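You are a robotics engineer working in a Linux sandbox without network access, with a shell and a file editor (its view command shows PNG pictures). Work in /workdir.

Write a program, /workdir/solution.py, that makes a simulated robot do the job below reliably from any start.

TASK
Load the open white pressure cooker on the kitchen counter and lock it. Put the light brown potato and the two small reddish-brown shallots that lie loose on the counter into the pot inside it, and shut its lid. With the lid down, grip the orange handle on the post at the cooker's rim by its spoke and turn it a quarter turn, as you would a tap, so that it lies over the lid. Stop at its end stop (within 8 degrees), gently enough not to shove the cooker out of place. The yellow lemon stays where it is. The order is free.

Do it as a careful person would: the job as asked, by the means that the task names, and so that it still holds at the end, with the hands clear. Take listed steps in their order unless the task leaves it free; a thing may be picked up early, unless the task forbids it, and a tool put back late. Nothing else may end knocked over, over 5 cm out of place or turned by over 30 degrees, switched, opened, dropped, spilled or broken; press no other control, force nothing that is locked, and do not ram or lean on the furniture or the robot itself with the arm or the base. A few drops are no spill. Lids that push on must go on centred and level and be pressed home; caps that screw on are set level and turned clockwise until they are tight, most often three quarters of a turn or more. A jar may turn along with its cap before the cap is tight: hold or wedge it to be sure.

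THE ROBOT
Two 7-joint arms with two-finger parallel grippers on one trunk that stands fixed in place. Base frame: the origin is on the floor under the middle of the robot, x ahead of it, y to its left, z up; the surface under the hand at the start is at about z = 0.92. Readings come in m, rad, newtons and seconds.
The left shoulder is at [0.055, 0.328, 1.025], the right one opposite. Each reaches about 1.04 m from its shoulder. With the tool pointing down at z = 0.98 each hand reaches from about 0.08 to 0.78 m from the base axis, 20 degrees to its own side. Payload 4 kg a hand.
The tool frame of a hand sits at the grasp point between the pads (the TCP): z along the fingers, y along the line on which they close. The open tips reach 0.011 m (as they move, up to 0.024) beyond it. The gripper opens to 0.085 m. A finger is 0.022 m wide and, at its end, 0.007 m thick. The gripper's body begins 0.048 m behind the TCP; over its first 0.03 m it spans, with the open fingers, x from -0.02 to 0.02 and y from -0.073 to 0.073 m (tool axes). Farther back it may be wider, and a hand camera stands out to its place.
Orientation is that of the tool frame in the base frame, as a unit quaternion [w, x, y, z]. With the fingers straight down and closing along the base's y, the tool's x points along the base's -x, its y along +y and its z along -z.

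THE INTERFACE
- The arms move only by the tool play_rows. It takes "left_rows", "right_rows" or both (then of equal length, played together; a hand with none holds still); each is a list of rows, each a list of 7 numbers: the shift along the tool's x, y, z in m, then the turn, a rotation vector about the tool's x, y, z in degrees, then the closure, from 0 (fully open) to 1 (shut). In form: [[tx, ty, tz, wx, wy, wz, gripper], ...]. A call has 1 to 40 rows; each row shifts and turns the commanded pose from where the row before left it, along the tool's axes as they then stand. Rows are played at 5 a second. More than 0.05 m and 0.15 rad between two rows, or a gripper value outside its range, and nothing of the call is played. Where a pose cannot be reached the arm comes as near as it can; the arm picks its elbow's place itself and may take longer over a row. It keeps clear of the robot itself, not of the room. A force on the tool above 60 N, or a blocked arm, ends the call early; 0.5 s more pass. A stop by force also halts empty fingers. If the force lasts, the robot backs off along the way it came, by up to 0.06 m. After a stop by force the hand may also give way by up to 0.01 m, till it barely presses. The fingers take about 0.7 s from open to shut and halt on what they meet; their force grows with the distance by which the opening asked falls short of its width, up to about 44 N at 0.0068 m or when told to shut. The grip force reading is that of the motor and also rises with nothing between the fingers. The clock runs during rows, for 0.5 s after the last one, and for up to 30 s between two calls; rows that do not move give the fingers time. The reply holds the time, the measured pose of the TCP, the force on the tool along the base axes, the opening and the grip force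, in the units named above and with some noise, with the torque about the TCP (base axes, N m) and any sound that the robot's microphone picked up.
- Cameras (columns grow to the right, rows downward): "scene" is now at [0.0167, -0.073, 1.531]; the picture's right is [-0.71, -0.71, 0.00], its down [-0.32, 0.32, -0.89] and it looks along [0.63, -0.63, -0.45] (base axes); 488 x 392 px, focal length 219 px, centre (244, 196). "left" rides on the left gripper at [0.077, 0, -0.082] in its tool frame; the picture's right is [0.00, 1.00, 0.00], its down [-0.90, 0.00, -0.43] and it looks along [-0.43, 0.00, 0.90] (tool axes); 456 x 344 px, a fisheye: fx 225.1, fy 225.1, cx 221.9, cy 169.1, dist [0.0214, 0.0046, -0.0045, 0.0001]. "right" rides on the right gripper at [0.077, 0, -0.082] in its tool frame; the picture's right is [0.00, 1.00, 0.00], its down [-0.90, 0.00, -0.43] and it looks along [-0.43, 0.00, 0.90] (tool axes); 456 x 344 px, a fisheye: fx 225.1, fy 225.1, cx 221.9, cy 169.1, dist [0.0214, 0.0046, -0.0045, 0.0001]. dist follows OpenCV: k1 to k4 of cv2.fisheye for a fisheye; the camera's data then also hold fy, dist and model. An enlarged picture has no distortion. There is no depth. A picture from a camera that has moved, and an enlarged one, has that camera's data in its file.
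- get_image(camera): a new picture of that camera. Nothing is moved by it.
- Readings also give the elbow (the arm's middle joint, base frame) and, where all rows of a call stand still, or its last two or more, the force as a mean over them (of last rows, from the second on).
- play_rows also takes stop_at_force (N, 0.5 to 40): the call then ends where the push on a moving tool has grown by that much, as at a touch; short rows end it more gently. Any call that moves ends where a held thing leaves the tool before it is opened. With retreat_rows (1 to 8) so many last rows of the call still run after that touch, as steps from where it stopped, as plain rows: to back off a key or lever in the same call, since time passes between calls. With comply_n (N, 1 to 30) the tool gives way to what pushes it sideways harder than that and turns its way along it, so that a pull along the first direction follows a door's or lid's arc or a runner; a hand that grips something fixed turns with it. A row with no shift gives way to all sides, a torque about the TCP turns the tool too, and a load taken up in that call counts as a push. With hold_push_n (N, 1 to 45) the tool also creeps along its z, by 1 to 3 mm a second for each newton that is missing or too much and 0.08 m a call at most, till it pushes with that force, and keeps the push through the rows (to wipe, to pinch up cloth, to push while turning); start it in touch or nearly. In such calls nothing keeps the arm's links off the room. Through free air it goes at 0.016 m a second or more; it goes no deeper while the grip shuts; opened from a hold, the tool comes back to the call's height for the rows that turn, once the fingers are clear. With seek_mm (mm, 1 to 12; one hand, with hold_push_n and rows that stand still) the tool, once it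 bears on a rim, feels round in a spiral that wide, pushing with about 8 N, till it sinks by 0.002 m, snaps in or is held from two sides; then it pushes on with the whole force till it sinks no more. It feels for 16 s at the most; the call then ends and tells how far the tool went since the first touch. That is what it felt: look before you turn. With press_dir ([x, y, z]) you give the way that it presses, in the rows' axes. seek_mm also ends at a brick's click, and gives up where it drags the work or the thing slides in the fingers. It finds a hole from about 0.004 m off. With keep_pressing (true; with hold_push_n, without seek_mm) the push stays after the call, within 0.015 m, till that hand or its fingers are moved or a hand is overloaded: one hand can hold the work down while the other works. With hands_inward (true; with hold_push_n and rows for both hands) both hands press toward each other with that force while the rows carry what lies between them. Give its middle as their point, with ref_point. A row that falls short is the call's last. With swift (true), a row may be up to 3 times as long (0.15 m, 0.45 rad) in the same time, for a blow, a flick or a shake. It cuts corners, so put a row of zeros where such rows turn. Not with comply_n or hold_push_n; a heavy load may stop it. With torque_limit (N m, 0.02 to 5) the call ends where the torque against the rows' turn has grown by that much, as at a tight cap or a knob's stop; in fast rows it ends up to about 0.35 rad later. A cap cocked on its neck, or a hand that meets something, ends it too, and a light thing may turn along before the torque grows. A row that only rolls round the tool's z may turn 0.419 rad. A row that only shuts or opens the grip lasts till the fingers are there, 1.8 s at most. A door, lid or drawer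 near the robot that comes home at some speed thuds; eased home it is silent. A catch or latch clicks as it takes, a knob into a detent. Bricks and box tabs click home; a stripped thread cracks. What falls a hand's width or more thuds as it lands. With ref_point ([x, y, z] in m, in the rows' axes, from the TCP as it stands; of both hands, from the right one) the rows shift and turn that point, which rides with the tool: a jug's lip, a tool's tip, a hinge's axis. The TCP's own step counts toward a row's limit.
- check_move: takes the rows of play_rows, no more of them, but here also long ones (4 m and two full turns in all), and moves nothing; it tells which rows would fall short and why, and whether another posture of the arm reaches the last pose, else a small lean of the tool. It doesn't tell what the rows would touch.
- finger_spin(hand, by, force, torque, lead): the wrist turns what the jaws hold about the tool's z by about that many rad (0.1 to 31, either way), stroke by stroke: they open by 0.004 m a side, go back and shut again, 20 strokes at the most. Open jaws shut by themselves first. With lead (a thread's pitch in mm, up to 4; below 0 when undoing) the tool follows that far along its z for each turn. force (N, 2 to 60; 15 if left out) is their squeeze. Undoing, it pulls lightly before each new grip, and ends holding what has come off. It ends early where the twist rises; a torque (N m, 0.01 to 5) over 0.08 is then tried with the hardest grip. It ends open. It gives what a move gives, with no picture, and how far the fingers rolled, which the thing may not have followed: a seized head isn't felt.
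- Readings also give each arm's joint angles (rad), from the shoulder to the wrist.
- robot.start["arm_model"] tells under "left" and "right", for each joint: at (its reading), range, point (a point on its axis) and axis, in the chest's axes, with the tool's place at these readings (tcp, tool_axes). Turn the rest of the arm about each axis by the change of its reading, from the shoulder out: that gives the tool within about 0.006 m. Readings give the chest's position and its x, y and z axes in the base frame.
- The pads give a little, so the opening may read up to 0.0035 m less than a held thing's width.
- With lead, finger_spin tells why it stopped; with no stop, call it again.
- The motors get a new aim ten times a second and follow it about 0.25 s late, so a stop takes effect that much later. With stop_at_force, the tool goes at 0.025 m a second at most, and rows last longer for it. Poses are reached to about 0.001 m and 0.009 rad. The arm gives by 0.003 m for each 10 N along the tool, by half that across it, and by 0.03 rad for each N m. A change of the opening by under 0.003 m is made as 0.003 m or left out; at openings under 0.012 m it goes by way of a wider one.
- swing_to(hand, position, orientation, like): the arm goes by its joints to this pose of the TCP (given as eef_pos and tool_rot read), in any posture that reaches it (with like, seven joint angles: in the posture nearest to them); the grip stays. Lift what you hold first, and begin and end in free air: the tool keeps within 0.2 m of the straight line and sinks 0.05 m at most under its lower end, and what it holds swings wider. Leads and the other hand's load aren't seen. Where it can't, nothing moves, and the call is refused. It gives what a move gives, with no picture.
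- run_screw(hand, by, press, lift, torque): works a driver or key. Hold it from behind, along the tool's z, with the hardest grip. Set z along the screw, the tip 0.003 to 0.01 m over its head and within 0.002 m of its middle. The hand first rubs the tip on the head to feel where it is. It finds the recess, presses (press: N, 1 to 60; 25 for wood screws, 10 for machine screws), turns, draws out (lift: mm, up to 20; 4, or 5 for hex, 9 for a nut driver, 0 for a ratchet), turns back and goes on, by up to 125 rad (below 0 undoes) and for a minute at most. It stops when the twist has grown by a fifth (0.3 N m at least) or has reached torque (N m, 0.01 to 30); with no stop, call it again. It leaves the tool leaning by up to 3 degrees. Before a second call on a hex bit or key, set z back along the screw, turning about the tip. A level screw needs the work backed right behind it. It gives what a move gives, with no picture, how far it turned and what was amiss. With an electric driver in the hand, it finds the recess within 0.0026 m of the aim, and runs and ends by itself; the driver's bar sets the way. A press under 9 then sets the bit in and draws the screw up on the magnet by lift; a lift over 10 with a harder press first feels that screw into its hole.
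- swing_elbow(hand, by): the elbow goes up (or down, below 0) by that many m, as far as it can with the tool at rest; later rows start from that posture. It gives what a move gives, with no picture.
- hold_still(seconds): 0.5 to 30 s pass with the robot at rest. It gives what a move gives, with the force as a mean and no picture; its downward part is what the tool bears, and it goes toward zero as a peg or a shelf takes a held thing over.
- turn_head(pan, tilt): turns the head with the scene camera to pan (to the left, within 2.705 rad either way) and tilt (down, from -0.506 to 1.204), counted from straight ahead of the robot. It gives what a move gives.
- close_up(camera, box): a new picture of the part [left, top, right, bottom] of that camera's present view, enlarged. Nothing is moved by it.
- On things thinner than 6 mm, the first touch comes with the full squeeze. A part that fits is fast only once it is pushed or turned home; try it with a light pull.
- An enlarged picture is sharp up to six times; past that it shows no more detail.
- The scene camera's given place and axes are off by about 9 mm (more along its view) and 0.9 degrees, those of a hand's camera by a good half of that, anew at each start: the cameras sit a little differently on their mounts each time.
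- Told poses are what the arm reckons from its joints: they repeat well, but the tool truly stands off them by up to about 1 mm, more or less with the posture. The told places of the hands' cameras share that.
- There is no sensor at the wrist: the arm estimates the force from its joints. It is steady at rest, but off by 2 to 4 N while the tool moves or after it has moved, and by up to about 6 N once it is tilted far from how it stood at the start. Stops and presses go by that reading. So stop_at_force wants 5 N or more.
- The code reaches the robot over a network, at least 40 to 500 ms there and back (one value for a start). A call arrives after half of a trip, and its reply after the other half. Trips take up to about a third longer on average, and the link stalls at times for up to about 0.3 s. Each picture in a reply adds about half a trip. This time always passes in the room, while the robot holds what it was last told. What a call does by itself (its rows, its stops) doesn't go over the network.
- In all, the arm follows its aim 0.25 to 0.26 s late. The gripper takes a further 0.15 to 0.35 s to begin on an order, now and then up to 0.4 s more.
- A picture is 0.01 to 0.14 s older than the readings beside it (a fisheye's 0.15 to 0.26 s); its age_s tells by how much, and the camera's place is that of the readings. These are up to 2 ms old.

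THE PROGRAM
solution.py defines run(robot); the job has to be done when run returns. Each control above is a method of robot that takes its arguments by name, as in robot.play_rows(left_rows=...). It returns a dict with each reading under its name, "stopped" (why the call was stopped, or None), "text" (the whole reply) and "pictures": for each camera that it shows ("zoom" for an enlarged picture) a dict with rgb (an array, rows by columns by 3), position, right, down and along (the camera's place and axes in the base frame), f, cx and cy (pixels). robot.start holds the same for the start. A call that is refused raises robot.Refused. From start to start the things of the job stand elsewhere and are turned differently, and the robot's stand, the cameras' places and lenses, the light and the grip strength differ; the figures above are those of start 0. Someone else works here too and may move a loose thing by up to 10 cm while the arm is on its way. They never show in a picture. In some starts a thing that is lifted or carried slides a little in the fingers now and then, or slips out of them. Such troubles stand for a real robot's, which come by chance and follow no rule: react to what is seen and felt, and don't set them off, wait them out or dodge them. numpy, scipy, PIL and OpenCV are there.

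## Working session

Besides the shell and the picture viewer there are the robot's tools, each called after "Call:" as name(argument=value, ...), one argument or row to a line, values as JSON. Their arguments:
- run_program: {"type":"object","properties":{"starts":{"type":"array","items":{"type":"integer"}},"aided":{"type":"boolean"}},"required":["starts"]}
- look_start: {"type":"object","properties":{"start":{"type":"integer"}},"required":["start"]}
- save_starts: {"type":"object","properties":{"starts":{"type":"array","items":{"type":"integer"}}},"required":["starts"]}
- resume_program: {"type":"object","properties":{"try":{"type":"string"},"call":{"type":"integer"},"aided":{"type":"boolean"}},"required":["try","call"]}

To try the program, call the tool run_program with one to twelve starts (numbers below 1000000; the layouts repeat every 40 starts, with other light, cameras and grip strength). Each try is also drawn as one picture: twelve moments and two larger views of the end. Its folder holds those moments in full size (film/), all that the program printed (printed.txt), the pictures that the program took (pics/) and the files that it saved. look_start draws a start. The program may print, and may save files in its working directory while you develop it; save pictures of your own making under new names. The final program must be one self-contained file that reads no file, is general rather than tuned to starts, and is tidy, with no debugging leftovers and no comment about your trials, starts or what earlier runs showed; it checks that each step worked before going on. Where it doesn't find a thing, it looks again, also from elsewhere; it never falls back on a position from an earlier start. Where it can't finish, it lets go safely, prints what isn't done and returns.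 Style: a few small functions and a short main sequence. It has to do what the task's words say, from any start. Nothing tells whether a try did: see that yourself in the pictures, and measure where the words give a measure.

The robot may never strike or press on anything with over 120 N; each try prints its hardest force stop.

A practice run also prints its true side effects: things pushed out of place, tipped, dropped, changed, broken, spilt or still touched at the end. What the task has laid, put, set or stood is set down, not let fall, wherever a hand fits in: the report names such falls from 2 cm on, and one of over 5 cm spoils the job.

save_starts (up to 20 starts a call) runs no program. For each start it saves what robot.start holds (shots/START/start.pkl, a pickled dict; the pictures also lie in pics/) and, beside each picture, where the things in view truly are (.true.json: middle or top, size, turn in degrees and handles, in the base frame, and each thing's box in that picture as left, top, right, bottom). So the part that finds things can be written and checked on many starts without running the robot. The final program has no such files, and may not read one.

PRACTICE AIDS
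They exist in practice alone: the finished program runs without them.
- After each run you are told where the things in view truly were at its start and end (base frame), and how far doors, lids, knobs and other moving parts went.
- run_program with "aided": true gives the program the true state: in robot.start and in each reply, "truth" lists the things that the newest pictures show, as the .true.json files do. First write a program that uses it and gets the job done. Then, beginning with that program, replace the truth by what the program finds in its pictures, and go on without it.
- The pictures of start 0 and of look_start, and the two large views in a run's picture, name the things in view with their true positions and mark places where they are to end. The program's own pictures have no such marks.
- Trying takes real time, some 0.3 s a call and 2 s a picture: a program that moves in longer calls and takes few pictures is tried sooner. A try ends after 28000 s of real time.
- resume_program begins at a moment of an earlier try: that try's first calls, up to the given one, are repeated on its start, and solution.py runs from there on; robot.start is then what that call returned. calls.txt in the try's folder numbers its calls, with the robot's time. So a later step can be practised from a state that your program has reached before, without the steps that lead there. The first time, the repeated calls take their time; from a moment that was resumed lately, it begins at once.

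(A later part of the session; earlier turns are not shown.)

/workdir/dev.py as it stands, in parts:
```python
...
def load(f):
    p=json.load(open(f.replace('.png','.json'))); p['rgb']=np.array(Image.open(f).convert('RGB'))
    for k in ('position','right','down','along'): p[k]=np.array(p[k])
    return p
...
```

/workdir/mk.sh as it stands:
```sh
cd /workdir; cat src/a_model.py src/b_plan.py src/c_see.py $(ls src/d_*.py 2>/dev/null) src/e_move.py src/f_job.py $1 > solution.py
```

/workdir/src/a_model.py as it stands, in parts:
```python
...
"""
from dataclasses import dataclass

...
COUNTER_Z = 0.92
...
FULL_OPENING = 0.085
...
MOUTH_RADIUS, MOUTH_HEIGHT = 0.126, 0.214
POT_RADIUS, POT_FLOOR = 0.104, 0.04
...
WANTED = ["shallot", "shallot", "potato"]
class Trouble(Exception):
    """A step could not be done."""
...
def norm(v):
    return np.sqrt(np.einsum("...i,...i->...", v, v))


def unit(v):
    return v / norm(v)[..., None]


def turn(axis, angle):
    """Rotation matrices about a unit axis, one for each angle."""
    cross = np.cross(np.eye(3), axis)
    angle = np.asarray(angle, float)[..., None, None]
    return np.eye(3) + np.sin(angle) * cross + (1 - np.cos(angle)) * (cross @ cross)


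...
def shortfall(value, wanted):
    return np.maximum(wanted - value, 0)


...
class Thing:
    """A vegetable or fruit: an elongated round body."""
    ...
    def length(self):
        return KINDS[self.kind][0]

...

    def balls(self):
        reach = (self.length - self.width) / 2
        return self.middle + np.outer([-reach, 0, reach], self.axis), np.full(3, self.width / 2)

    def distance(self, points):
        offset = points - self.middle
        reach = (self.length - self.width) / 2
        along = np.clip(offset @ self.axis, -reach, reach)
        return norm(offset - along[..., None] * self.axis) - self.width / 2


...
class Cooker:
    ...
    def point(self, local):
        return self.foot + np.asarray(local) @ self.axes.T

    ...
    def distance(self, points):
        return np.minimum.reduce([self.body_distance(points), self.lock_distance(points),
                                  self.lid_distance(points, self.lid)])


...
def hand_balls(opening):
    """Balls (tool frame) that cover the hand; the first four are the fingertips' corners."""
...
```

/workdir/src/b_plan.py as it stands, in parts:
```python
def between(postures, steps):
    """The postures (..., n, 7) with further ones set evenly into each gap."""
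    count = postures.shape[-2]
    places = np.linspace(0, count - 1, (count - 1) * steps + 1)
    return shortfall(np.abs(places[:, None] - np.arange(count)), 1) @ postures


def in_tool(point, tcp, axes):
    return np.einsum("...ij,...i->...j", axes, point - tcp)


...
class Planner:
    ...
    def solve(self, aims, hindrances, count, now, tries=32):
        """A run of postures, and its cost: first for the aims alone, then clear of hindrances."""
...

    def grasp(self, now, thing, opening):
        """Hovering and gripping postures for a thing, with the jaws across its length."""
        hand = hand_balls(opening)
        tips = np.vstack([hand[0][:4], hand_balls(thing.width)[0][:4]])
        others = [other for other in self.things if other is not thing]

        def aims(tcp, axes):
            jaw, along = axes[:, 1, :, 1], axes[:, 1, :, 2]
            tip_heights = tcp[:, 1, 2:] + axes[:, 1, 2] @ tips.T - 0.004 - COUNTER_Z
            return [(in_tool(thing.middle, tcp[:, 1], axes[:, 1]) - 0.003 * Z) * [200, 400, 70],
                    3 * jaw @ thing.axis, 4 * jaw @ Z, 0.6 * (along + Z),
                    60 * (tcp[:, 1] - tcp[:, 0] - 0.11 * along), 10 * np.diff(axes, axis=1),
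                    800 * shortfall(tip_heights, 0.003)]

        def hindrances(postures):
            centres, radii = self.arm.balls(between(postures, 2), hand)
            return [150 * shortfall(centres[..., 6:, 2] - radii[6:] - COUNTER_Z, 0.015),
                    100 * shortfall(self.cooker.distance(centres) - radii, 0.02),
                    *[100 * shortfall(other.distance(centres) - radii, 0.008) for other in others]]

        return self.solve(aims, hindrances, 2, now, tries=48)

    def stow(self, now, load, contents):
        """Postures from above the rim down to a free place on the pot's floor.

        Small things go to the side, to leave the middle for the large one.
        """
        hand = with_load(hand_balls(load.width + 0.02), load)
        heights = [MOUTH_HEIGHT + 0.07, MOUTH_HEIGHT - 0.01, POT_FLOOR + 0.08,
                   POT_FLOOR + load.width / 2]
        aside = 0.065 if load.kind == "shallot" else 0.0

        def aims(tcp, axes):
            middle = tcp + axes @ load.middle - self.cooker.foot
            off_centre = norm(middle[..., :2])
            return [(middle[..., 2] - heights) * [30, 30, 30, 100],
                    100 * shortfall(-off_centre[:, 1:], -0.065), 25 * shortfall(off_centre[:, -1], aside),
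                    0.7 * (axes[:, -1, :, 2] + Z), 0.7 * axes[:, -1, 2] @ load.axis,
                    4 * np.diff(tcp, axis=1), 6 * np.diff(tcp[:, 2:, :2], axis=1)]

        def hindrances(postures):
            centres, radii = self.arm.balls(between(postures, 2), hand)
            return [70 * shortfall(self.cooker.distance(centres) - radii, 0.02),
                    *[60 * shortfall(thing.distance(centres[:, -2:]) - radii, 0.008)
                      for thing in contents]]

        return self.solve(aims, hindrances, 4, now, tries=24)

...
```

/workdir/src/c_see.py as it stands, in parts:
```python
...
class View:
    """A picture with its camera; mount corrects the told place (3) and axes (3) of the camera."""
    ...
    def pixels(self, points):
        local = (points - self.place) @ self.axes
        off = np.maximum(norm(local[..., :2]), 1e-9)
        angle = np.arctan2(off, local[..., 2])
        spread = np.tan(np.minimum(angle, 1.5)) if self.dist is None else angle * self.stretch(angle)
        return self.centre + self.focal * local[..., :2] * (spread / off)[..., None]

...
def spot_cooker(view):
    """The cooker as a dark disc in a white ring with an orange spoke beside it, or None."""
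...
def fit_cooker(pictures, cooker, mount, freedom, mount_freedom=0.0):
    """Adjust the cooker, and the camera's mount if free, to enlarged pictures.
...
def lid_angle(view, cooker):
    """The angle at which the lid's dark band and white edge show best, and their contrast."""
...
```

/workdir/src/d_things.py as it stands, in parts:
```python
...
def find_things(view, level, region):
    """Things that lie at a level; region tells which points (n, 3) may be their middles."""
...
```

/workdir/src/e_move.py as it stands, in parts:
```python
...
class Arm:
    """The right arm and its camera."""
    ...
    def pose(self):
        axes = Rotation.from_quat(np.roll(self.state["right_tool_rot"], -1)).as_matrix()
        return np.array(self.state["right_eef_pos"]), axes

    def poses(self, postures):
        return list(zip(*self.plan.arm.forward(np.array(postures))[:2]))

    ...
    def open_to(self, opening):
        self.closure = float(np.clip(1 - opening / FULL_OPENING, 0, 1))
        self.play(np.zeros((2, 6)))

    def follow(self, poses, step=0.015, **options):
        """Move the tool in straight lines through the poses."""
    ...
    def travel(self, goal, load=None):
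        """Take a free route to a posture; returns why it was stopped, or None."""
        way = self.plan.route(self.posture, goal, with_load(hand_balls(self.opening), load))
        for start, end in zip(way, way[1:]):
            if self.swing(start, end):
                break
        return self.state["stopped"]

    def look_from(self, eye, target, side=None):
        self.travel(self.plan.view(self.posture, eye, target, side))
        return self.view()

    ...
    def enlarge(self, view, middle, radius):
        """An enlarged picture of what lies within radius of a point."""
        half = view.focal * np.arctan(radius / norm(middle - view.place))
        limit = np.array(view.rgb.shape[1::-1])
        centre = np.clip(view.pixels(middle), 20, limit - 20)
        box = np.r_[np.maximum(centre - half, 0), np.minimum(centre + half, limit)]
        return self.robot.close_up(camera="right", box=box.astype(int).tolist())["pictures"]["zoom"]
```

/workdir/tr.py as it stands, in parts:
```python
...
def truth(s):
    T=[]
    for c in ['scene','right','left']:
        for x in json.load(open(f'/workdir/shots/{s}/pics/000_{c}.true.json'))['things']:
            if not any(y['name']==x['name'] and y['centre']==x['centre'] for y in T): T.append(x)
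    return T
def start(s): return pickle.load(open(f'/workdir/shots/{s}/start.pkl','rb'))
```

```bash
cd /workdir; cat src/c_see.py src/d_things.py src/e_move.py src/f_job.py src/z_collect.py
```

```text
# ---------------------------------------------------------------- seeing

class View:
    """A picture with its camera; mount corrects the told place (3) and axes (3) of the camera."""

    def __init__(self, picture, mount):
        self.picture, self.rgb = picture, picture["rgb"]
        told = np.array([picture["right"], picture["down"], picture["along"]]).T
        self.place = picture["position"] + told @ mount[:3]
        self.axes = told @ Rotation.from_rotvec(mount[3:]).as_matrix()
        self.focal, self.centre = picture["f"], np.array([picture["cx"], picture["cy"]])
        self.dist = picture.get("dist")

    def stretch(self, angle):
        """Distance from the picture's centre, in focal lengths, per radian off the axis."""
        return np.polyval([*self.dist[::-1], 1], angle ** 2)

    def pixels(self, points):
        local = (points - self.place) @ self.axes
        off = np.maximum(norm(local[..., :2]), 1e-9)
        angle = np.arctan2(off, local[..., 2])
        spread = np.tan(np.minimum(angle, 1.5)) if self.dist is None else angle * self.stretch(angle)
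        return self.centre + self.focal * local[..., :2] * (spread / off)[..., None]

    def rays(self, pixels):
        flat = (pixels - self.centre) / self.focal
        spread = np.maximum(norm(flat), 1e-9)
        angle = np.arctan(spread) if self.dist is None else spread / self.stretch(spread)
        sideways = flat * (np.sin(angle) / spread)[..., None]
        return np.concatenate([sideways, np.cos(angle)[..., None]], -1) @ self.axes.T

    def on_level(self, pixels, height):
        rays = self.rays(pixels)
        return self.place + rays * ((height - self.place[2]) / np.minimum(rays[..., 2:], -1e-3))

    def brightness(self):
        """The darkest channel, scaled so that the picture's whites are near 1."""
        darkest = self.rgb.min(2).astype(float)
        return darkest / np.percentile(darkest, 90)

    def hue(self):
        """Hue (0 red, 90 yellow) and strength of colour, relative to the picture's pale parts."""
        rgb = self.rgb + 8.0
        darkest = rgb.min(2)
        low, high = np.percentile(darkest, [75, 95])
        logs = np.log(rgb / np.median(rgb[(darkest >= low) & (darkest <= high)], 0))
        red, yellow = logs[..., 0] - logs[..., 1], logs[..., 1] - logs[..., 2]
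        return np.degrees(np.arctan2(yellow, red)), np.hypot(red, yellow) * (rgb[..., 0] > 45)

    def orangeness(self):
        red, green, blue = np.moveaxis(self.rgb.astype(float), -1, 0)
        return np.minimum((red - blue) / 0.62, (red - green) / 0.25) / (red + 15)


def sample(image, pixels, outside=np.nan):
    return map_coordinates(image, [pixels[..., 1], pixels[..., 0]], order=1, cval=outside)


def circle(count):
    angles = np.arange(count) * 2 * np.pi / count
    return np.stack([np.cos(angles), np.sin(angles), 0 * angles], -1)


def spoke_points(cooker, lock):
    """Points along the spoke, for one or several angles of the lock."""
    post, axes = cooker.lock_frame(lock)
    along = SPOKE_MIDDLE + np.outer(np.linspace(-0.9, 0.9, 9), SPOKE_HALF * X)
    return post + along @ np.swapaxes(axes, -1, -2)


def spot_cooker(view):
    """The cooker as a dark disc in a white ring with an orange spoke beside it, or None."""
    cell, height = 0.004, COUNTER_Z + MOUTH_HEIGHT
    xs, ys = np.meshgrid(np.arange(0, 1.3, cell), np.arange(-1.2, 0.8, cell))
    level = np.stack([xs, ys, np.full_like(xs, height)], -1)
    bright = np.clip(sample(view.brightness(), view.pixels(level), 0.45), 0.25, 0.65)
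    radius = np.hypot(*np.mgrid[-40:41, -40:41]) * cell
    inner, outer = (cv2.filter2D(bright, -1, ring / ring.sum()) for ring in
                    [(radius > 0.08) & (radius < 0.121), (radius > 0.131) & (radius < 0.147)])
    contrast = (outer - inner) / 0.4
    if contrast.max() < 0.6:
        return None
    foot = level.reshape(-1, 3)[contrast.argmax()] - MOUTH_HEIGHT * Z
    choices = [Cooker(foot, yaw) for yaw in np.radians(np.arange(-180, 180))]
    spokes = view.pixels(np.array([spoke_points(choice, 0.0) for choice in choices]))
    scores = sample(np.minimum(view.orangeness(), 1.2), spokes, 0).mean(1)
    return choices[scores.argmax()] if scores.max() > 0.85 else None


def mouth_edge(view, cooker, span):
    """Pixels of the dark-to-white edge within span (m) of where the mouth is expected."""
    radii = MOUTH_RADIUS + np.linspace(-span, span, 41)
    pixels = view.pixels(cooker.foot + MOUTH_HEIGHT * Z + circle(72)[:, None] * radii[:, None])
    edge = []
    for line, values in zip(pixels, sample(view.brightness(), pixels)):
        dark, white = values[:8].mean(), np.sort(values[20:])[-4]
        if np.isfinite(values).all() and dark < 0.25 and white > 0.6:
            level = (dark + white) / 2
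            i = 8 + np.argmax(values[8:] > level)
            share = np.clip((level - values[i - 1]) / (values[i] - values[i - 1] + 1e-9), 0, 1)
            edge.append(line[i - 1] + share * (line[i] - line[i - 1]))
    return np.reshape(edge, (-1, 2))


def spoke_patch(view, cooker):
    """Pixels of the orange patch at the lock."""
    count, labels = cv2.connectedComponents((view.orangeness() > 0.85).astype(np.uint8))
    expected = view.pixels(spoke_points(cooker, cooker.lock + np.linspace(-0.3, 0.3, 5)))
    hits = map_coordinates(labels, [expected[..., 1].ravel(), expected[..., 0].ravel()], order=0)
    if not hits.any():
        return np.zeros((0, 2))
    return np.argwhere(labels == np.bincount(hits[hits > 0]).argmax())[:, ::-1]


def outline_errors(view, cooker, edge, patch):
    """Misfit (mm) of the mouth's edge and of the spoke's outline."""
    offsets = view.on_level(edge, cooker.foot[2] + MOUTH_HEIGHT) - cooker.foot
    errors = [norm(offsets[:, :2]) - MOUTH_RADIUS]
    if len(patch) > 30:
        post, axes = cooker.lock_frame(cooker.lock)
        signs = np.mgrid[-1:2:2, -1:2:2, -1:2:2].reshape(3, -1).T
        corners = view.pixels(post + (SPOKE_MIDDLE + signs * (SPOKE_HALF - 0.003)) @ axes.T)
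        ways = circle(16)[:, :2].T
        beyond = (patch @ ways).max(0) + 0.4 - (corners @ ways).max(0)
        errors.append(beyond * norm(post - view.place) / view.focal - 0.003)
    return 1000 * np.concatenate(errors)


def fit_cooker(pictures, cooker, mount, freedom, mount_freedom=0.0):
    """Adjust the cooker, and the camera's mount if free, to enlarged pictures.

    freedom holds how far x, y, z, yaw and the lock's angle may be off. Also returns
    whether enough of the outline was found and fits.
    """
    scales = np.r_[freedom, mount_freedom * np.repeat([0.004, 0.007], 3)]

    def adjusted(shift):
        d = shift * scales
        return Cooker(cooker.foot + d[:3], cooker.yaw + d[3], cooker.lid, cooker.lock + d[4]), mount + d[5:]

    def errors(shift):
        guess, guess_mount = adjusted(shift)
        return np.concatenate([0.5 * shift] + [outline_errors(View(picture, guess_mount), guess, *marks)
                                               for picture, marks in zip(pictures, found)])

    shift = np.zeros(len(scales))
    for span in (0.02, 0.012, 0.007):
        guess, guess_mount = adjusted(shift)
        views = [View(picture, guess_mount) for picture in pictures]
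        found = [(mouth_edge(view, guess, span)[:None if cooker.lid else 0], spoke_patch(view, guess))
                 for view in views]
        fit = least_squares(errors, shift, loss="cauchy", f_scale=span * 60)
        shift = fit.x
    fitting = np.sum(np.abs(fit.fun[len(scales):]) < 1.5)
    return *adjusted(shift), fitting >= len(pictures) * (35 if cooker.lid else 11)


def lid_angle(view, cooker):
    """The angle at which the lid's dark band and white edge show best, and their contrast."""
    angles = np.radians(np.arange(-4, 90, 0.25))
    hinge, axes = cooker.lid_frame(angles)
    outward = circle(72) @ np.swapaxes(axes, -1, -2)
    rim = (hinge + axes @ LID_MIDDLE)[:, None] + (LID_RADIUS - 0.001) * outward
    facing = shortfall(-np.sum(outward * unit(view.place - rim), -1), -0.3)
    bright = np.clip(view.brightness(), 0.2, 0.7)
    white, dark = (sum(sample(bright, view.pixels(rim + rise * axes[:, None, :, 2]), 0.45)
                       for rise in rises) for rises in [(0.002, 0.008), (-0.002, -0.008)])
    contrast = np.sum(facing * (white - dark), 1) / (facing.sum(1) + 0.5)
    return angles[contrast.argmax()], contrast.max()


def outlines(view, kind, places, height):
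    """Outline points, relative to the middle, of a thing at each place (x, y, yaw)."""
    length, width = KINDS[kind][:2]
    middles = np.c_[places[:, :2], np.full(len(places), height)]
    axes = turn(Z, places[:, 2]) * [length / 2, width / 2, 0.46 * width]
    sight = unit(np.linalg.solve(axes, (middles - view.place)[..., None])[..., 0])
    across = unit(np.cross(sight, [0.99, 0.1, 0.0]))
    basis = np.stack([across, np.cross(sight, across), sight], 1)
    return middles[:, None], circle(24) @ basis @ np.swapaxes(axes, -1, -2)


def outline_scores(view, likeness, kind, places, height):
    """How much more the colour shows inside the outline than just outside, at each place."""
    middles, outline = outlines(view, kind, places, height)
    weights = {0.4: 0.2, 0.75: 0.4, 0.92: 0.4, 1.08: -0.35, 1.2: -0.35, 1.45: -0.3}
    return sum(weight * sample(likeness, view.pixels(middles + scale * outline), 0).mean(1)
               for scale, weight in weights.items())


def find_things(view, level, region):
    """Things that lie at a level; region tells which points (n, 3) may be their middles."""
    hue, strength = view.hue()
    pale = ((strength < 0.15) & (view.brightness() > 0.4)).astype(float)
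    grid = np.mgrid[-0.1:1.3:0.007, -1.1:0.6:0.007].reshape(2, -1).T
    nudges = np.mgrid[-2:3, -2:3, -2:3].reshape(3, -1).T * [0.003, 0.003, 0.15]
    found = []
    for kind, (length, width, low, high) in KINDS.items():
        height = level + 0.46 * width
        likeness = np.clip((strength - 0.1) / 0.1, 0, 1) * (hue > low) * (hue < high)
        likeness = cv2.morphologyEx(likeness, cv2.MORPH_CLOSE, np.ones((3, 3)))
        middles = np.c_[grid, np.full(len(grid), height)]
        middles = middles[sample(cv2.blur(likeness, (7, 7)), view.pixels(middles), 0) > 0.4]
        middles = middles[region(middles)]
        places = np.c_[np.repeat(middles[:, :2], 6, 0), np.tile(np.arange(6) * np.pi / 6, len(middles))]
        scores = outline_scores(view, likeness, kind, places, height)
        while len(places) and scores.max() > 0.35:
            best = places[scores.argmax()]
            for scale in (1, 0.5, 0.25):
                near = best + scale * nudges
                near_scores = outline_scores(view, likeness, kind, near, height)
                best = near[near_scores.argmax()]
            thing = Thing(kind, np.r_[best[:2], height], turn(Z, best[2]) @ X)
            middle, outline = outlines(view, kind, best[None], height)
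            on_counter = sample(pale, view.pixels(middle + 1.5 * outline), 0).mean() > 0.3
            if near_scores.max() > 0.5 and (on_counter or level > COUNTER_Z):
                found.append((near_scores.max(), thing))
            apart = thing.distance(np.c_[places[:, :2], np.full(len(places), height)]) > 0.4 * width
            places, scores = places[apart], scores[apart]
    return [thing for score, thing in sorted(found, key=lambda pair: -pair[0])]


def things_on_counter(view, cooker):
    def region(middles):
        sight = middles[:, None] + np.linspace(0, 1, 30)[:, None] * (view.place - middles)[:, None]
        steep = unit(view.place - middles)[:, 2] > 0.4
        return steep & (norm(middles[:, :2] - cooker.foot[:2]) > 0.16) & (cooker.distance(sight).min(1) > 0)

    return find_things(view, COUNTER_Z, region)


def things_in_pot(view, cooker):
    return find_things(view, COUNTER_Z + POT_FLOOR,
                       lambda middles: norm(middles[:, :2] - cooker.foot[:2]) < POT_RADIUS)


# ---------------------------------------------------------------- moving

class Arm:
    """The right arm and its camera."""

    def __init__(self, robot):
        self.robot, self.state = robot, robot.start
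        self.plan = Planner(robot.start)
        self.mount = np.zeros(6)
        self.closure = 0.0

    @property
    def posture(self):
        return np.array(self.state["right_joint angles"])

    @property
    def opening(self):
        return self.state["right_grip_width"]

    @property
    def pose(self):
        axes = Rotation.from_quat(np.roll(self.state["right_tool_rot"], -1)).as_matrix()
        return np.array(self.state["right_eef_pos"]), axes

    def poses(self, postures):
        return list(zip(*self.plan.arm.forward(np.array(postures))[:2]))

    def play(self, rows, **options):
        """Play rows; returns why they were stopped, or None."""
        for first in range(0, len(rows), 40):
            batch = [[*map(float, row), self.closure] for row in rows[first:first + 40]]
            self.state = self.robot.play_rows(right_rows=batch, **options)
            if self.state["stopped"]:
                break
        return self.state["stopped"]

    def open_to(self, opening):
        self.closure = float(np.clip(1 - opening / FULL_OPENING, 0, 1))
        self.play(np.zeros((2, 6)))

    def follow(self, poses, step=0.015, **options):
        """Move the tool in straight lines through the poses."""
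        (place, axes), rows = self.pose, []
        for goal, goal_axes in poses:
            twist = Rotation.from_matrix(axes.T @ goal_axes).as_rotvec()
            count = int(max(norm(goal - place), 0.2 * norm(twist)) / step) + 1
            for _ in range(count):
                rows.append(np.r_[(goal - place) @ axes / count, np.degrees(twist) / count])
                axes = axes @ Rotation.from_rotvec(twist / count).as_matrix()
            place = goal
        return self.play(rows, **options)

    def swing(self, start, goal, splits=3):
        """Go by the joints, in steps that are short enough to be accepted."""
        place, axes = self.poses([goal])[0]
        if np.abs(goal - start).max() < 0.8:
            try:
                self.state = self.robot.swing_to(
                    hand="right", position=place.tolist(), like=goal.tolist(),
                    orientation=np.roll(Rotation.from_matrix(axes).as_quat(), 1).tolist())
                return self.state["stopped"]
            except self.robot.Refused as refusal:
                splits -= 1
                if not splits:
                    raise Trouble(f"the arm cannot go there ({refusal})")
        half = (start + goal) / 2
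        return self.swing(start, half, splits) or self.swing(half, goal, splits)

    def travel(self, goal, load=None):
        """Take a free route to a posture; returns why it was stopped, or None."""
        way = self.plan.route(self.posture, goal, with_load(hand_balls(self.opening), load))
        for start, end in zip(way, way[1:]):
            if self.swing(start, end):
                break
        return self.state["stopped"]

    def look_from(self, eye, target, side=None):
        self.travel(self.plan.view(self.posture, eye, target, side))
        return self.view()

    def view(self):
        self.state = self.robot.hold_still(seconds=0.5)
        return View(self.robot.get_image(camera="right")["pictures"]["right"], self.mount)

    def enlarge(self, view, middle, radius):
        """An enlarged picture of what lies within radius of a point."""
        half = view.focal * np.arctan(radius / norm(middle - view.place))
        limit = np.array(view.rgb.shape[1::-1])
        centre = np.clip(view.pixels(middle), 20, limit - 20)
        box = np.r_[np.maximum(centre - half, 0), np.minimum(centre + half, limit)]
        return self.robot.close_up(camera="right", box=box.astype(int).tolist())["pictures"]["zoom"]


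# ---------------------------------------------------------------- the job

def find_cooker(arm):
    """Look round from above the hand's starting place until the cooker shows."""
    home, heading = arm.pose[0], arm.robot.start["head pan, tilt"][0]
    for rise, aside in [(0.25, 0), (0.32, 0.5), (0.32, -0.4), (0.4, 0), (0.25, 1.0)]:
        target = turn(Z, heading + aside) @ (0.9 * X) + (COUNTER_Z + MOUTH_HEIGHT) * Z
        cooker = spot_cooker(arm.look_from(home + rise * Z + 0.05 * Y, target))
        if cooker is not None:
            return cooker
    raise Trouble("the cooker was not found")


def measure_cooker(arm):
    """Fix the cooker's place, its lid's angle and the camera's mount from several sides."""
    cooker = arm.plan.cooker = find_cooker(arm)
    cooker.lid = np.radians(65)
    mouth = cooker.point(MOUTH_HEIGHT * Z + 0.03 * Y)
    pictures = []
    for eye, side in [((0.05, 0.36, 0.5), (1, 0, 0)), ((0.2, 0.2, 0.45), (0, 0, 1)),
                      ((0.1, 0.24, 0.42), (-1, 0, 0)), ((0.08, 0.28, 0.5), (0, 0, -1))]:
        view = arm.look_from(cooker.point(eye), mouth, cooker.axes @ side)
        pictures.append(arm.enlarge(view, mouth, 0.19))
    return pictures
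def run(robot):
    import time
    np.set_printoptions(precision=4,suppress=True,linewidth=200)
    arm=Arm(robot)
    pictures=measure_cooker(arm)
    c0=arm.plan.cooker
    c,m,ok=fit_cooker(pictures,c0,arm.mount,[0.02,0.02,0.005,0.1,0.0],1.0)
    print('coarse',c0.foot,np.degrees(c0.yaw),'fit',c.foot,np.degrees(c.yaw),m,ok)
    arm.plan.cooker=c; arm.mount=m
    v=arm.look_from(c.point((0.02,0.42,0.45)),c.point((-0.05,0,0.3)))
    print('lid',lid_angle(v,c), lid_angle(View(arm.enlarge(v,c.point((-0.05,0,0.33)),0.22),m),c))
    for t in [(0.1,0.3,0),(0.42,0.18,0)]:
        t=c.point(t); back=unit((np.array([0.06,-0.33,0])-t)*[1,1,0])
        v=arm.look_from(t+0.42*Z+0.06*back,t); print(v.place-t,v.axes[:,2],arm.posture,arm.state['clock'])
```

```bash
cd /workdir; cat t_plan.py t_route.py t_things.py dev.py tr.py; ls runs; ls runs/009* | head -30; cat main.py | head -20
```

```text
import sys,time
exec(open('src/a_model.py').read()+open('src/b_plan.py').read())
from tr import *
np.set_printoptions(precision=2,suppress=True,linewidth=200)
def setup(s):
    st=start(s); T=truth(s); P=Planner(st)
    pot=[x for x in T if x['name']=='cooker pot'][0]
    P.cooker=Cooker(np.array([*pot['centre'][:2],0.92]),np.pi/4,np.radians(64.9))
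    for x in T:
        if x['name'] in('potato','shallot'):
            y=np.radians(x['yaw']); P.things.append(Thing(x['name'],np.array(x['centre']),np.array([np.cos(y),np.sin(y),0])))
    P.things.append(Thing('lemon',P.cooker.foot+[0.12,0.483,0.024],unit(np.array([-.5,.85,0]))))
    return P,np.array(st['right_joint angles'])
HOME=np.array([0.6,0.6,2.3,1.3,0,1.3,0])
if __name__=='__main__':
  for s in map(int,sys.argv[2:]):
    P,now=setup(s); now=HOME
    if sys.argv[1]=='g':
        for t in P.things[:3]:
            t0=time.time(); Q,c=P.grasp(now,t,min(t.width+0.03,0.085)); tcp,ax,j=P.arm.forward(Q[1])
            ce,ra=P.arm.balls(between(Q,2),hand_balls(t.width+.03))
            yd,ro,ti=np.degrees([np.arcsin(ax[:,1]@t.axis),np.arcsin(ax[2,1]),np.arccos(-ax[2,2])])
            g=(P.cooker.distance(ce)-ra).min(); g2=min((o.distance(ce)-ra).min() for o in P.things if o is not t)
            if c>1.2 or abs(yd)>10 or abs(ro)>8: print(s,t.kind,'R%.2f'%norm(t.middle-j[0]),'c%.1f yaw%.0f roll%.0f tilt%.0f'%(c,yd,ro,ti),in_tool(t.middle,tcp,ax)*1000,'gap %.3f %.3f'%(g,g2),Q[1],'%.1fs'%(time.time()-t0))
    C=P.cooker; loc=lambda p:(p-C.foot)@C.axes
    if sys.argv[1]=='s':
        contents=[]
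        for t in [P.things[i] for i in (1,2,0)]:
            Q,c=P.grasp(now,t,min(t.width+0.03,0.085)); tcp,ax,j=P.arm.forward(Q[1])
            load=Thing(t.kind,in_tool(t.middle,tcp,ax),t.axis@ax)
            t0=time.time(); S,c=P.stow(Q[0],load,contents); tcp,ax,j=P.arm.forward(S); t1=time.time()
            hand=with_load(hand_balls(t.width+.02),load); ce,ra=P.arm.balls(between(S,8),hand)
            new=Thing(t.kind,tcp[-1]+ax[-1]@load.middle,unit(ax[-1]@load.axis*[1,1,0]))
            g2=min([(o.distance(ce)-ra).min() for o in contents]+[1]); contents.append(new)
            P.things=[o for o in P.things if o is not t]+[None] if 0 else P.things
            #w=P.route(Q[0],S[0],with_load(hand_balls(t.width),load))
            print(s,t.kind,'c%.1f gap %.3f %.3f'%(c,(C.distance(ce)-ra).min(),g2),loc(new.middle)*100,'tilt',np.degrees(np.arccos(-ax[:,2,2])).round(),'camaz %.0f'%np.degrees(np.arctan2(*(ax[-1][:,0]@C.axes)[1::-1])),'objtilt %.0f'%np.degrees(np.arcsin(ax[-1][2]@load.axis)),'%.1fs'%(t1-t0))
    if sys.argv[1]=='l':
        t0=time.time(); S,c=P.lid_sweep(now); tcp,ax,j=P.arm.forward(S)
        ang=C.lid*np.array([1,1,.5,0,0]); g=np.swapaxes(C.lid_frame(ang)[1],-1,-2)@ax
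        print(s,'lid c%.1f'%c,'%.1fs'%(time.time()-t0),'z',g[1,:,2],g[3,:,2],'x',g[1,:,0],'y',g[1,:,1],g[3,:,1],'\n   ',S[0],S[3],P.gaps(S[0],hand_balls(.045)).min(),P.gaps(now,hand_balls(.045)).min())
        C.lid=0;t0=time.time(); S2,c=P.lock_sweep(S[-1]); tcp,ax,j=P.arm.forward(S2)
        g=np.swapaxes(C.lock_frame(np.radians([0,0,45,90,90]))[1],-1,-2)@ax
        print(s,'lock c%.1f'%c,'%.1fs'%(time.time()-t0),'z',g[1,:,2],g[2,:,2],g[3,:,2],'x',g[1,:,0],'\n   ',S2[0],S2[3],len(P.route(S[-1],S2[0],hand_balls(0.045))))
import sys; sys.argv=sys.argv[:1]
exec(open('t_plan.py').read().split("if __name__")[0])
for s in (13,29):
    P,now=setup(s); P.things=[]; c=P.cooker; hand=hand_balls(0.085)
    mouth=c.point(MOUTH_HEIGHT*Z+0.03*Y)
    t=c.point((0.1,0.3,0)); back=unit((np.array([0.06,-0.33,0])-t)*[1,1,0])
    for eye,tg,side in [(c.point(e),mouth,c.axes@sd) for e,sd in [((0.05, 0.36, 0.5), (1, 0, 0)), ((0.2, 0.2, 0.45), (0, 0, 1)),((0.1, 0.24, 0.42), (-1, 0, 0)), ((0.08, 0.28, 0.5), (0, 0, -1))]]+[(c.point((0.02,0.42,0.45)),c.point((-0.05,0,0.3)),None),(t+0.42*Z+0.06*back,t,None)]:
        q=P.view(now,eye,tg,side); tcp,ax,j=P.arm.forward(q)
        try: w=len(P.route(now,q,hand))
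        except Trouble: w='FAIL'
        print(s,q,w,'gap %.3f'%P.gaps(q,hand).min(),'trunk %.3f'%norm(P.arm.balls(q,hand)[0][:,:2]).min(),tcp+ax@CAMERA_PLACE-eye,j[1]); now=q
from tr import *; import dev,glob,time
src=open('src/a_model.py').read()+open('src/c_see.py').read()+open('src/d_things.py').read()
exec(src.replace("return [thing for score, thing in sorted","[setattr(t,'score',s) for s,t in found]\n    return [thing for score, thing in sorted"))
M={0:[0.0014,0.0023,-0.0025,0.0034,0.0046,-0.0002],2:[-0.002,-0.0009,0.006,-0.0063,-0.006,-0.0057],31:[0.0006,-0.0002,0.0057,-0.007,-0.0024,0.0087],8:[0.0061,0.0006,0.0095,-0.0041,-0.002,0.0076],7:[-0.0045,0.0009,-0.0036,-0.0008,0.006,-0.0103]}
def test(s,pic,m,verbose):
    T=truth(s); pot=[x for x in T if x['name']=='cooker pot'][0]; C=Cooker(np.array([*pot['centre'][:2],0.92]),np.pi/4,np.radians(64.9))
    T=[x for x in T if x['name'] in('potato','shallot')]+[dict(name='lemon',centre=C.foot+[0.12,0.483,0.024],yaw=127)]
    t0=time.time(); F=things_on_counter(View(pic,np.array(m)),C); out=[]
    for f in F:
        t=min([x for x in T if x['name']==f.kind],key=lambda x:norm(x['centre']-f.middle)); e=(f.middle-t['centre'])[:2]*1000
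        ye=(np.degrees(np.arctan2(f.axis[1],f.axis[0]))-t['yaw']+90)%180-90
        if verbose or norm(e)>20: out.append('%s %.2f (%.0f %.0f %.0f)'%(f.kind[:3],f.score,*e,ye))
    if out: print(s,'%.1fs'%(time.time()-t0),' | '.join(out))
    return len(F)
if __name__=='__main__':
    for s,r in [(0,'008'),(2,'008'),(31,'009'),(8,'009'),(7,'009')]:
        for f in sorted(glob.glob(f'runs/{r}_start{s}/pics/*right.png'))[-2:]: test(s,dev.load(f),M[s],1)
    print([test(s,start(s)['pictures']['right'],np.zeros(6),0) for s in range(40)])
    print([test(s,start(s)['pictures']['scene'],np.zeros(6),0) for s in range(0,40,4)])
import json,numpy as np,cv2
from PIL import Image
from kin import *
def load(f):
    p=json.load(open(f.replace('.png','.json'))); p['rgb']=np.array(Image.open(f).convert('RGB'))
    for k in ('position','right','down','along'): p[k]=np.array(p[k])
    return p
def onplane(pic,uv,n,d):
    r=rays(pic,uv); n=np.array(n,float); t=(d-pic['position']@n)/(r@n); return pic['position']+r*t[:,None]
import json,pickle,numpy as np
def truth(s):
    T=[]
    for c in ['scene','right','left']:
        for x in json.load(open(f'/workdir/shots/{s}/pics/000_{c}.true.json'))['things']:
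            if not any(y['name']==x['name'] and y['centre']==x['centre'] for y in T): T.append(x)
    return T
def start(s): return pickle.load(open(f'/workdir/shots/{s}/start.pkl','rb'))
002_start1
004_start0
005_start0
006_start0
007_start0
008_start0
008_start2
009_start13
009_start29
009_start31
009_start35
009_start7
009_start8
runs/009_start13:
calls.txt
film
film.png
pics
printed.txt
solution.py

runs/009_start29:
calls.txt
film
film.png
pics
printed.txt
solution.py

runs/009_start31:
calls.txt
film
film.png
pics
printed.txt
solution.py

runs/009_start35:
calls.txt
film
film.png
pics
printed.txt
def run(robot):
    s=robot.start; r=s
    arms={h:Arm(s,h) for h in ('left','right')}
    rng=np.random.default_rng(0)
    def swing(h,p1,R1):
        nonlocal r
        a=arms[h]; q0=np.array(r[h+'_joint angles']); c=[]
        for k in range(40):
            q,ok=a.ik(p1,R1,q0 if k==0 else rng.uniform(a.lo,a.hi),m=0.08)
            if ok:
                P=a.fk(q)[2]
                c.append((np.abs(q-q0).sum()*0.1+max(0,1.25-P[3][2])*10+(max(0,-0.5-P[3][1])*10),q))
        c.sort(key=lambda x:x[0])
        for _,q in c[:20]:
            L=[a.fk(q0+(q-q0)*t) for t in np.linspace(0,1,30)]
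            if min(l[0][2] for l in L)<1.08 or min(l[2][3:,2].min() for l in L)<1.05: continue
            if h=='right' and min(np.hypot(l[0][0]-0.566,l[0][1]+0.707) for l in L)<0.22: continue
            n=int(np.ceil(np.abs(q-q0).max()/0.7))
            try:
                for k in range(1,n+1):
```

View /workdir/start0/pics/000_scene.png

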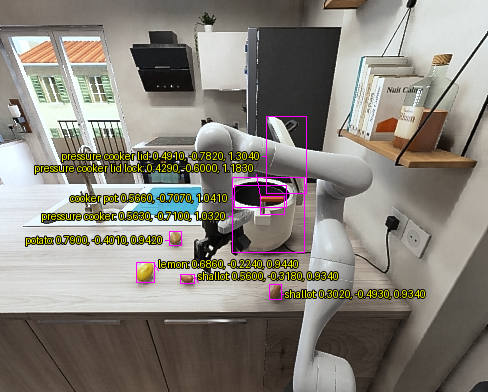

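```bash
cd /workdir; head -12 runs/009_start7/calls.txt; cat runs/009_start7/printed.txt; ls runs/009_start7/pics; cat shots/0/pics/000_scene.true.json | python3 -c "import json,sys; [print(t) for t in json.load(sys.stdin)['things']]"; python3 - <<'E'
from tr import *
import collections
print(collections.Counter((x['name'],tuple(x['size'])) for s in range(40) for x in truth(s) if x['name'] in('potato','shallot')).most_common(12))
E
```

```text
1 3.1 s swing_to
2 5.5 s swing_to
3 6.6 s hold_still
4 6.7 s get_image
5 9.9 s swing_to
6 11.9 s swing_to
7 13.8 s swing_to
8 15.9 s swing_to
9 17.8 s swing_to
10 19.8 s swing_to
11 21.7 s swing_to
12 23.7 s swing_to
coarse [ 0.664 -0.668  0.92 ] 44.0 fit [ 0.6713 -0.6732  0.9182] 45.65258191205117 [-0.0045  0.0009 -0.0036 -0.0008  0.006  -0.0103] True
lid (np.float64(1.1082840750163994), np.float64(0.6889481784925787)) (np.float64(1.1082840750163994), np.float64(0.6830261378347926))
[-0.0582  0.0091  0.4219] [ 0.0269  0.1804 -0.9832] [ 1.525  0.194  1.703  1.285 -0.028  1.6   -0.925] 72.4
[-0.0827 -0.0048  0.4088] [-0.0319  0.0052 -0.9995] [ 0.251  0.665  0.529  0.45  -0.391  1.655  0.037] 79.4
000_left.json
000_left.png
000_right.json
000_right.png
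000_scene.json
000_scene.png
005_right.json
005_right.png
018_right.json
018_right.png
019_zoom.json
019_zoom.png
027_right.json
027_right.png
028_zoom.json
028_zoom.png
032_right.json
032_right.png
033_zoom.json
033_zoom.png
041_right.json
041_right.png
042_zoom.json
042_zoom.png
047_right.json
047_right.png
048_zoom.json
048_zoom.png
053_right.json
053_right.png
058_right.json
058_right.png
{'name': 'potato', 'centre': [0.79, -0.401, 0.942], 'size': [0.079, 0.054, 0.046], 'yaw': 164.0, 'tilt': 13, 'foot_top_z': [0.913, 0.972], 'box': [169, 231, 181, 245]}
{'name': 'cooker pot', 'centre': [0.566, -0.707, 1.041], 'size': [0.224, 0.218, 0.172], 'yaw': 135.0, 'tilt': 0, 'foot_top_z': [0.955, 1.127], 'box': [234, 185, 286, 207]}
{'name': 'shallot', 'centre': [0.302, -0.493, 0.934], 'size': [0.057, 0.031, 0.029], 'yaw': 102.0, 'tilt': 15, 'foot_top_z': [0.912, 0.956], 'box': [269, 284, 281, 299]}
{'name': 'shallot', 'centre': [0.56, -0.318, 0.934], 'size': [0.06, 0.032, 0.03], 'yaw': -165.0, 'tilt': 13, 'foot_top_z': [0.911, 0.956], 'box': [180, 274, 194, 283]}
{'name': 'pressure cooker lid', 'centre': [0.491, -0.782, 1.304], 'handles': [[0.479, -0.794, 1.421]], 'moves': 'turns', 'axis': [0.71, -0.71, 0.0], 'pivot': [0.449, -0.824, 1.148], 'now': 64.9, 'shut_open': [0.0, 85.0], 'box': [266, 116, 306, 193]}
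{'name': 'pressure cooker lid lock', 'centre': [0.429, -0.6, 1.183], 'handles': [[0.412, -0.617, 1.193]], 'moves': 'turns', 'axis': [0.0, 0.0, 1.0], 'pivot': [0.444, -0.585, 1.17], 'now': 0.0, 'shut_open': [0.0, 90.0], 'box': [260, 196, 284, 214]}
{'name': 'lemon', 'centre': [0.686, -0.224, 0.944], 'corners': [[0.694, -0.257, 0.943], [0.716, -0.243, 0.949], [0.673, -0.191, 0.944], [0.656, -0.204, 0.937]], 'top_z': 0.968, 'box': [136, 262, 154, 282]}
{'name': 'pressure cooker', 'centre': [0.563, -0.71, 1.032], 'size': [0.37, 0.352, 0.225], 'yaw': 135.0, 'tilt': 0, 'foot_top_z': [0.92, 1.145], 'box': [232, 177, 304, 252]}
[(('potato', (0.079, 0.054, 0.046)), 40), (('shallot', (0.057, 0.031, 0.029)), 40), (('shallot', (0.06, 0.032, 0.03)), 40)]
```

```bash
cd /workdir; cat > t_lid.py <<'E'
from tr import *; import dev,glob
src=open('src/a_model.py').read()+open('src/c_see.py').read()
for r in ["[(0.002, 0.008), (-0.002, -0.008)]","[(-0.001, 0.005), (-0.005, -0.011)]","[(-0.002, 0.004), (-0.006, -0.011)]"]:
  exec(src.replace("[(0.002, 0.008), (-0.002, -0.008)]",r))
  out=[]
  for s,run in [(0,'008'),(2,'008'),(31,'009'),(8,'009'),(7,'009')]:
    Z_=[dev.load(f) for f in sorted(glob.glob(f'runs/{run}_start{s}/pics/*zoom.png'))]
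    T=truth(s); pot=[x for x in T if x['name']=='cooker pot'][0]; C=Cooker(np.array([*pot['centre'][:2],0.92])+[.004,-.003,0],np.pi/4-.02,np.radians(64.9))
    c,m,ok=fit_cooker(Z_[:4],C,np.zeros(6),[0.02,0.02,0.001,0.1,0.0],1.0)
    out.append((np.round(np.degrees(lid_angle(View(Z_[4],m),c)[0]),1).item(),round(lid_angle(View(Z_[4],m),c)[1].item(),2)))
    if r.startswith('[(0.002'): print(s,((c.foot-[*pot['centre'][:2],0.92])*1000).round(1),np.degrees(c.yaw).round(2),m.round(4),ok)
  print(r,out)
E
python3 t_lid.py
```

```text
0 [0.7 1.3 0.3] 45.39 [ 0.0014  0.0023 -0.0025  0.0034  0.0046 -0.0002] True
2 [-1.5 -0.8  0.7] 45.27 [-0.002  -0.0009  0.006  -0.0063 -0.006  -0.0057] True
31 [-0.6 -0.  -0.1] 45.31 [ 0.0006 -0.0002  0.0057 -0.007  -0.0024  0.0087] True
8 [-0.9 -0.3 -1.7] 45.34 [ 0.0061  0.0006  0.0095 -0.0041 -0.002   0.0076] True
7 [-0.7 -1.2 -1.7] 45.65 [-0.0045  0.0009 -0.0036 -0.0008  0.006  -0.0103] True
[(0.002, 0.008), (-0.002, -0.008)] [(63.8, 0.57), (63.8, 0.66), (63.5, 0.66), (64.0, 0.62), (63.5, 0.68)]
[(-0.001, 0.005), (-0.005, -0.011)] [(64.8, 0.63), (64.8, 0.72), (64.5, 0.73), (65.0, 0.67), (64.5, 0.74)]
[(-0.002, 0.004), (-0.006, -0.011)] [(64.8, 0.66), (64.8, 0.72), (64.5, 0.72), (65.0, 0.67), (64.5, 0.73)]
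```

```bash
cd /workdir; python3 - <<'E'
import re
p='src/c_see.py'; s=open(p).read()
s=s.replace("[(0.002, 0.008), (-0.002, -0.008)]","[(-0.001, 0.005), (-0.005, -0.011)]")
open(p,'w').write(s)

p='src/d_things.py'; s=open(p).read()
s=s.replace("if near_scores.max() > 0.5 and (on_counter or level > COUNTER_Z):","if near_scores.max() > (0.5 if level > COUNTER_Z else 0.62 if on_counter else 1):")
s=s[:s.index("def things_on_counter")]+'''def in_sight(view, cooker, middles):
    """Which places on the counter the camera sees from above, past the cooker and the fingers."""
    sight = middles[:, None] + np.linspace(0, 1, 30)[:, None] * (view.place - middles)[:, None]
    across, down = (view.pixels(middles) / view.rgb.shape[1::-1]).T
    return ((unit(view.place - middles)[:, 2] > 0.3) & (cooker.distance(sight).min(1) > 0)
            & (norm(middles[:, :2] - cooker.foot[:2]) > 0.16)
            & (np.abs(across - 0.5) < 0.46) & (down > 0.05) & (down < 0.72))


def things_on_counter(view, cooker):
    return find_things(view, COUNTER_Z, lambda middles: in_sight(view, cooker, middles))


def things_in_pot(view, cooker):
    return find_things(view, COUNTER_Z + POT_FLOOR,
                       lambda middles: norm(middles[:, :2] - cooker.foot[:2]) < POT_RADIUS)
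'''
open(p,'w').write(s)

p='src/b_plan.py'; s=open(p).read()
a=s.index("    def grasp("); b=s.index("    def stow(")
s=s[:a]+'''    def grasp(self, now, thing):
        """Hovering, gripping and lifting postures for a thing, with the jaws across its length."""
        hand = hand_balls(thing.jaw_opening)
        tips = np.vstack([hand[0][:4], hand_balls(thing.width)[0][:4]])
        others = [other for other in self.things if other is not thing]

        def aims(tcp, axes):
            jaw, along = axes[:, 1, :, 1], axes[:, 1, :, 2]
            tip_heights = tcp[:, 1, 2:] + axes[:, 1, 2] @ tips.T - 0.004 - COUNTER_Z
            return [(in_tool(thing.middle, tcp[:, 1], axes[:, 1]) - 0.003 * Z) * [200, 400, 70],
                    3 * jaw @ thing.axis, 4 * jaw @ Z, 0.6 * (along + Z),
                    60 * (tcp[:, 1] - tcp[:, 0] - 0.11 * along), 10 * (axes[:, 1] - axes[:, 0]),
                    (tcp[:, 2] - tcp[:, 1] - 0.06 * Z) * [8, 8, 30], 2 * (axes[:, 2] - axes[:, 1]),
                    800 * shortfall(tip_heights, 0.003)]

        def hindrances(postures):
            centres, radii = self.arm.balls(between(postures, 2), hand)
            return [150 * shortfall(centres[..., 6:, 2] - radii[6:] - COUNTER_Z, 0.015),
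                    100 * shortfall(self.cooker.distance(centres) - radii, 0.02),
                    *[100 * shortfall(other.distance(centres) - radii, 0.008) for other in others]]

        return self.solve(aims, hindrances, 3, now, tries=40)

'''+s[b:]
open(p,'w').write(s)

p='src/a_model.py'; s=open(p).read()
s=s.replace('''    def balls(self):
        reach''','''    @property
    def jaw_opening(self):
        return min(self.width + 0.034, FULL_OPENING)

    def balls(self):
        reach''')
open(p,'w').write(s)
E
cat > src/f_job.py <<'E'


# ---------------------------------------------------------------- the job

def find_cooker(arm):
    """Look round from above the hand's starting place until the cooker shows."""
    home, heading = np.array(arm.robot.start["right_eef_pos"]), arm.robot.start["head pan, tilt"][0]
    for rise, aside in [(0.25, 0), (0.32, 0.5), (0.32, -0.4), (0.4, 0), (0.25, 1.0)]:
        target = turn(Z, heading + aside) @ (0.9 * X) + (COUNTER_Z + MOUTH_HEIGHT) * Z
        cooker = spot_cooker(arm.look_from(home + rise * Z + 0.05 * Y, target))
        if cooker is not None:
            return cooker
    raise Trouble("the cooker was not found")


def measure_lid(arm):
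    """Look at the lid from the side and note its angle."""
    cooker = arm.plan.cooker
    middle = cooker.point((-0.05, 0, 0.24 + 0.08 * cooker.lid))
    for eye in [(0.02, 0.42, 0.42), (0.12, 0.38, 0.36), (-0.03, 0.4, 0.33)]:
        view = arm.look_from(cooker.point(eye), middle)
        angle, contrast = lid_angle(View(arm.enlarge(view, middle, 0.22), arm.mount), cooker)
        print("lid", np.degrees(angle), contrast)
        if contrast > 0.4:
            cooker.lid = max(angle, 0.0)
            return angle
    raise Trouble("the lid was not seen")


def measure_cooker(arm):
    """Fix the cooker's place and the camera's mount from several sides."""
    for _ in range(3):
        cooker = arm.plan.cooker = find_cooker(arm)
        cooker.lid = np.radians(60)
        mouth = cooker.point(MOUTH_HEIGHT * Z + 0.03 * Y)
        pictures = []
        for eye, side in [((0.05, 0.36, 0.5), X), ((0.2, 0.2, 0.45), Z),
                          ((0.1, 0.24, 0.42), -X), ((0.08, 0.28, 0.5), -Z)]:
            view = arm.look_from(cooker.point(eye), mouth, cooker.axes @ side)
            pictures.append(arm.enlarge(view, mouth, 0.19))
        fitted, mount, ok = fit_cooker(pictures, cooker, arm.mount, [0.02, 0.02, 0.001, 0.1, 0], 1)
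        if ok:
            arm.plan.cooker, arm.mount = fitted, mount
            print("cooker", fitted, mount)
            return measure_lid(arm)
    raise Trouble("the cooker could not be measured")


def note_things(arm, view):
    """Bring the list of things on the counter up to date; returns those in this view."""
    plan = arm.plan
    seen = things_on_counter(view, plan.cooker)
    plan.things = seen + [old for old in plan.things if not in_sight(view, plan.cooker, old.middle[None])
                          and all(new.distance(old.middle) > 0 for new in seen)]
    print("seen", [(t.kind, t.middle[:2].round(4), round(np.degrees(np.arctan2(t.axis[1], t.axis[0])))) for t in seen])
    return seen


def search(arm, kinds):
    """Look over the counter until things of these kinds are known; returns whether they are."""
    for x, y in [(0.1, 0.3), (0.42, 0.18), (-0.18, 0.28), (0.4, -0.12), (0.25, 0.3), (0.6, 0.25)]:
        if not Counter(kinds) - Counter(thing.kind for thing in arm.plan.things):
            return True
        target = arm.plan.cooker.point((x, y, 0))
        note_things(arm, arm.look_from(target + 0.42 * Z - 0.06 * unit(target * [1, 1, 0]), target))
    return not Counter(kinds) - Counter(thing.kind for thing in arm.plan.things)


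def nearest(things, kind, point):
    return min((thing for thing in things if thing.kind == kind),
               key=lambda thing: norm(thing.middle - point), default=None)


def pick(arm, thing):
    """Grip a thing and lift it; returns it in the tool's frame, or None."""
    postures, cost = arm.plan.grasp(arm.posture, thing)
    arm.open_to(thing.jaw_opening)
    arm.travel(postures[0])
    fresh = nearest(note_things(arm, arm.view()), thing.kind, thing.middle)
    if fresh is None or norm(fresh.middle - thing.middle) > 0.012 or abs(fresh.axis @ thing.axis) < 0.97:
        return None
    hover, grip, lifted = [(place + fresh.middle - thing.middle, axes) for place, axes in arm.poses(postures)]
    print("grasp cost", cost, "tilt", np.degrees(np.arccos(-grip[1][2, 2])))
    arm.follow([hover])
    if arm.follow([grip], stop_at_force=8):
        arm.follow([hover])
        return None
    arm.open_to(0)
    arm.view()
    load = Thing(fresh.kind, in_tool(fresh.middle, *arm.pose) * [1, 0, 1], unit(fresh.axis @ arm.pose[1] * [1, 0, 1]))
    if abs(arm.opening - thing.width) > 0.012:
        arm.open_to(thing.jaw_opening)
        arm.follow([hover])
        return None
    arm.plan.things = [other for other in arm.plan.things if other is not fresh]
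    return None if arm.follow([lifted], step=0.01) else load


def put(arm, load, contents):
    """Carry the load into the pot and set it down; returns it where it lies, or None."""
    postures, cost = arm.plan.stow(arm.posture, load, contents)
    print("stow cost", cost)
    if arm.travel(postures[0], load):
        return None
    arm.view()
    way = arm.poses(between(postures, 3))
    place, axes = way[-1]
    arm.follow(way[1:-2], step=0.012)
    arm.follow([way[-2], (place - 0.015 * Z, axes)], stop_at_force=6)
    laid = Thing(load.kind, arm.pose[0] + axes @ load.middle, unit(axes @ load.axis * [1, 1, 0]))
    print("laid", laid, arm.pose[0] - place)
    arm.open_to(arm.opening + 0.018)
    arm.follow(way[::-1][1:], step=0.012)
    return laid


def look_into_pot(arm):
    cooker = arm.plan.cooker
    view = arm.look_from(cooker.point((0.03, 0.03, 0.42)), cooker.point(POT_FLOOR * Z))
    zoom = arm.enlarge(view, cooker.point(MOUTH_HEIGHT * Z), 0.17)
    seen = things_in_pot(View(zoom, arm.mount), cooker)
    print("in pot", seen)
    return seen


def load_pot(arm):
    contents = []
    search(arm, WANTED + ["lemon"])
    for kind in WANTED:
        for _ in range(5):
            if not search(arm, [kind]):
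                raise Trouble(f"no {kind} found")
            load = pick(arm, nearest(arm.plan.things, kind, arm.pose[0]))
            laid = load and put(arm, load, contents)
            if laid:
                contents.append(laid)
                look_into_pot(arm)
                break
E
cat > src/z_dev.py <<'E'


class Logged:
    def __init__(self, robot):
        self.robot, self.start, self.Refused, self.n = robot, robot.start, robot.Refused, 0
    def __getattr__(self, name):
        def call(**kw):
            self.n += 1
            r = getattr(self.robot, name)(**kw)
            if name == 'play_rows' or r['stopped']:
                o = {k: v for k, v in kw.items() if k not in ('right_rows', 'position', 'like', 'orientation')}
                print(f"#{self.n} t{r['clock']:.0f} {name} n{len(kw.get('right_rows', []))} {o or ''} p{np.array(r['right_eef_pos'])} F{np.array(r['right_ft_force']).round(1)} T{np.array(r['right_torque']).round(2)} w{r['right_grip_width']:.4f} g{r['right_grasp_force']:.0f}", r['stopped'] or '', r.get('sound') or r.get('sounds') or '')
            return r
        return call
E
cat > src/z_t1.py <<'E'


def run(robot):
    np.set_printoptions(precision=4,suppress=True,linewidth=200)
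    arm=Arm(Logged(robot))
    measure_cooker(arm)
    load_pot(arm)
E
sed -i 's/^from dataclasses import dataclass/from collections import Counter\nfrom dataclasses import dataclass/' src/a_model.py
sh mk.sh "src/z_dev.py src/z_t1.py"; python3 -c "import solution"
```

```text
(no output)
```

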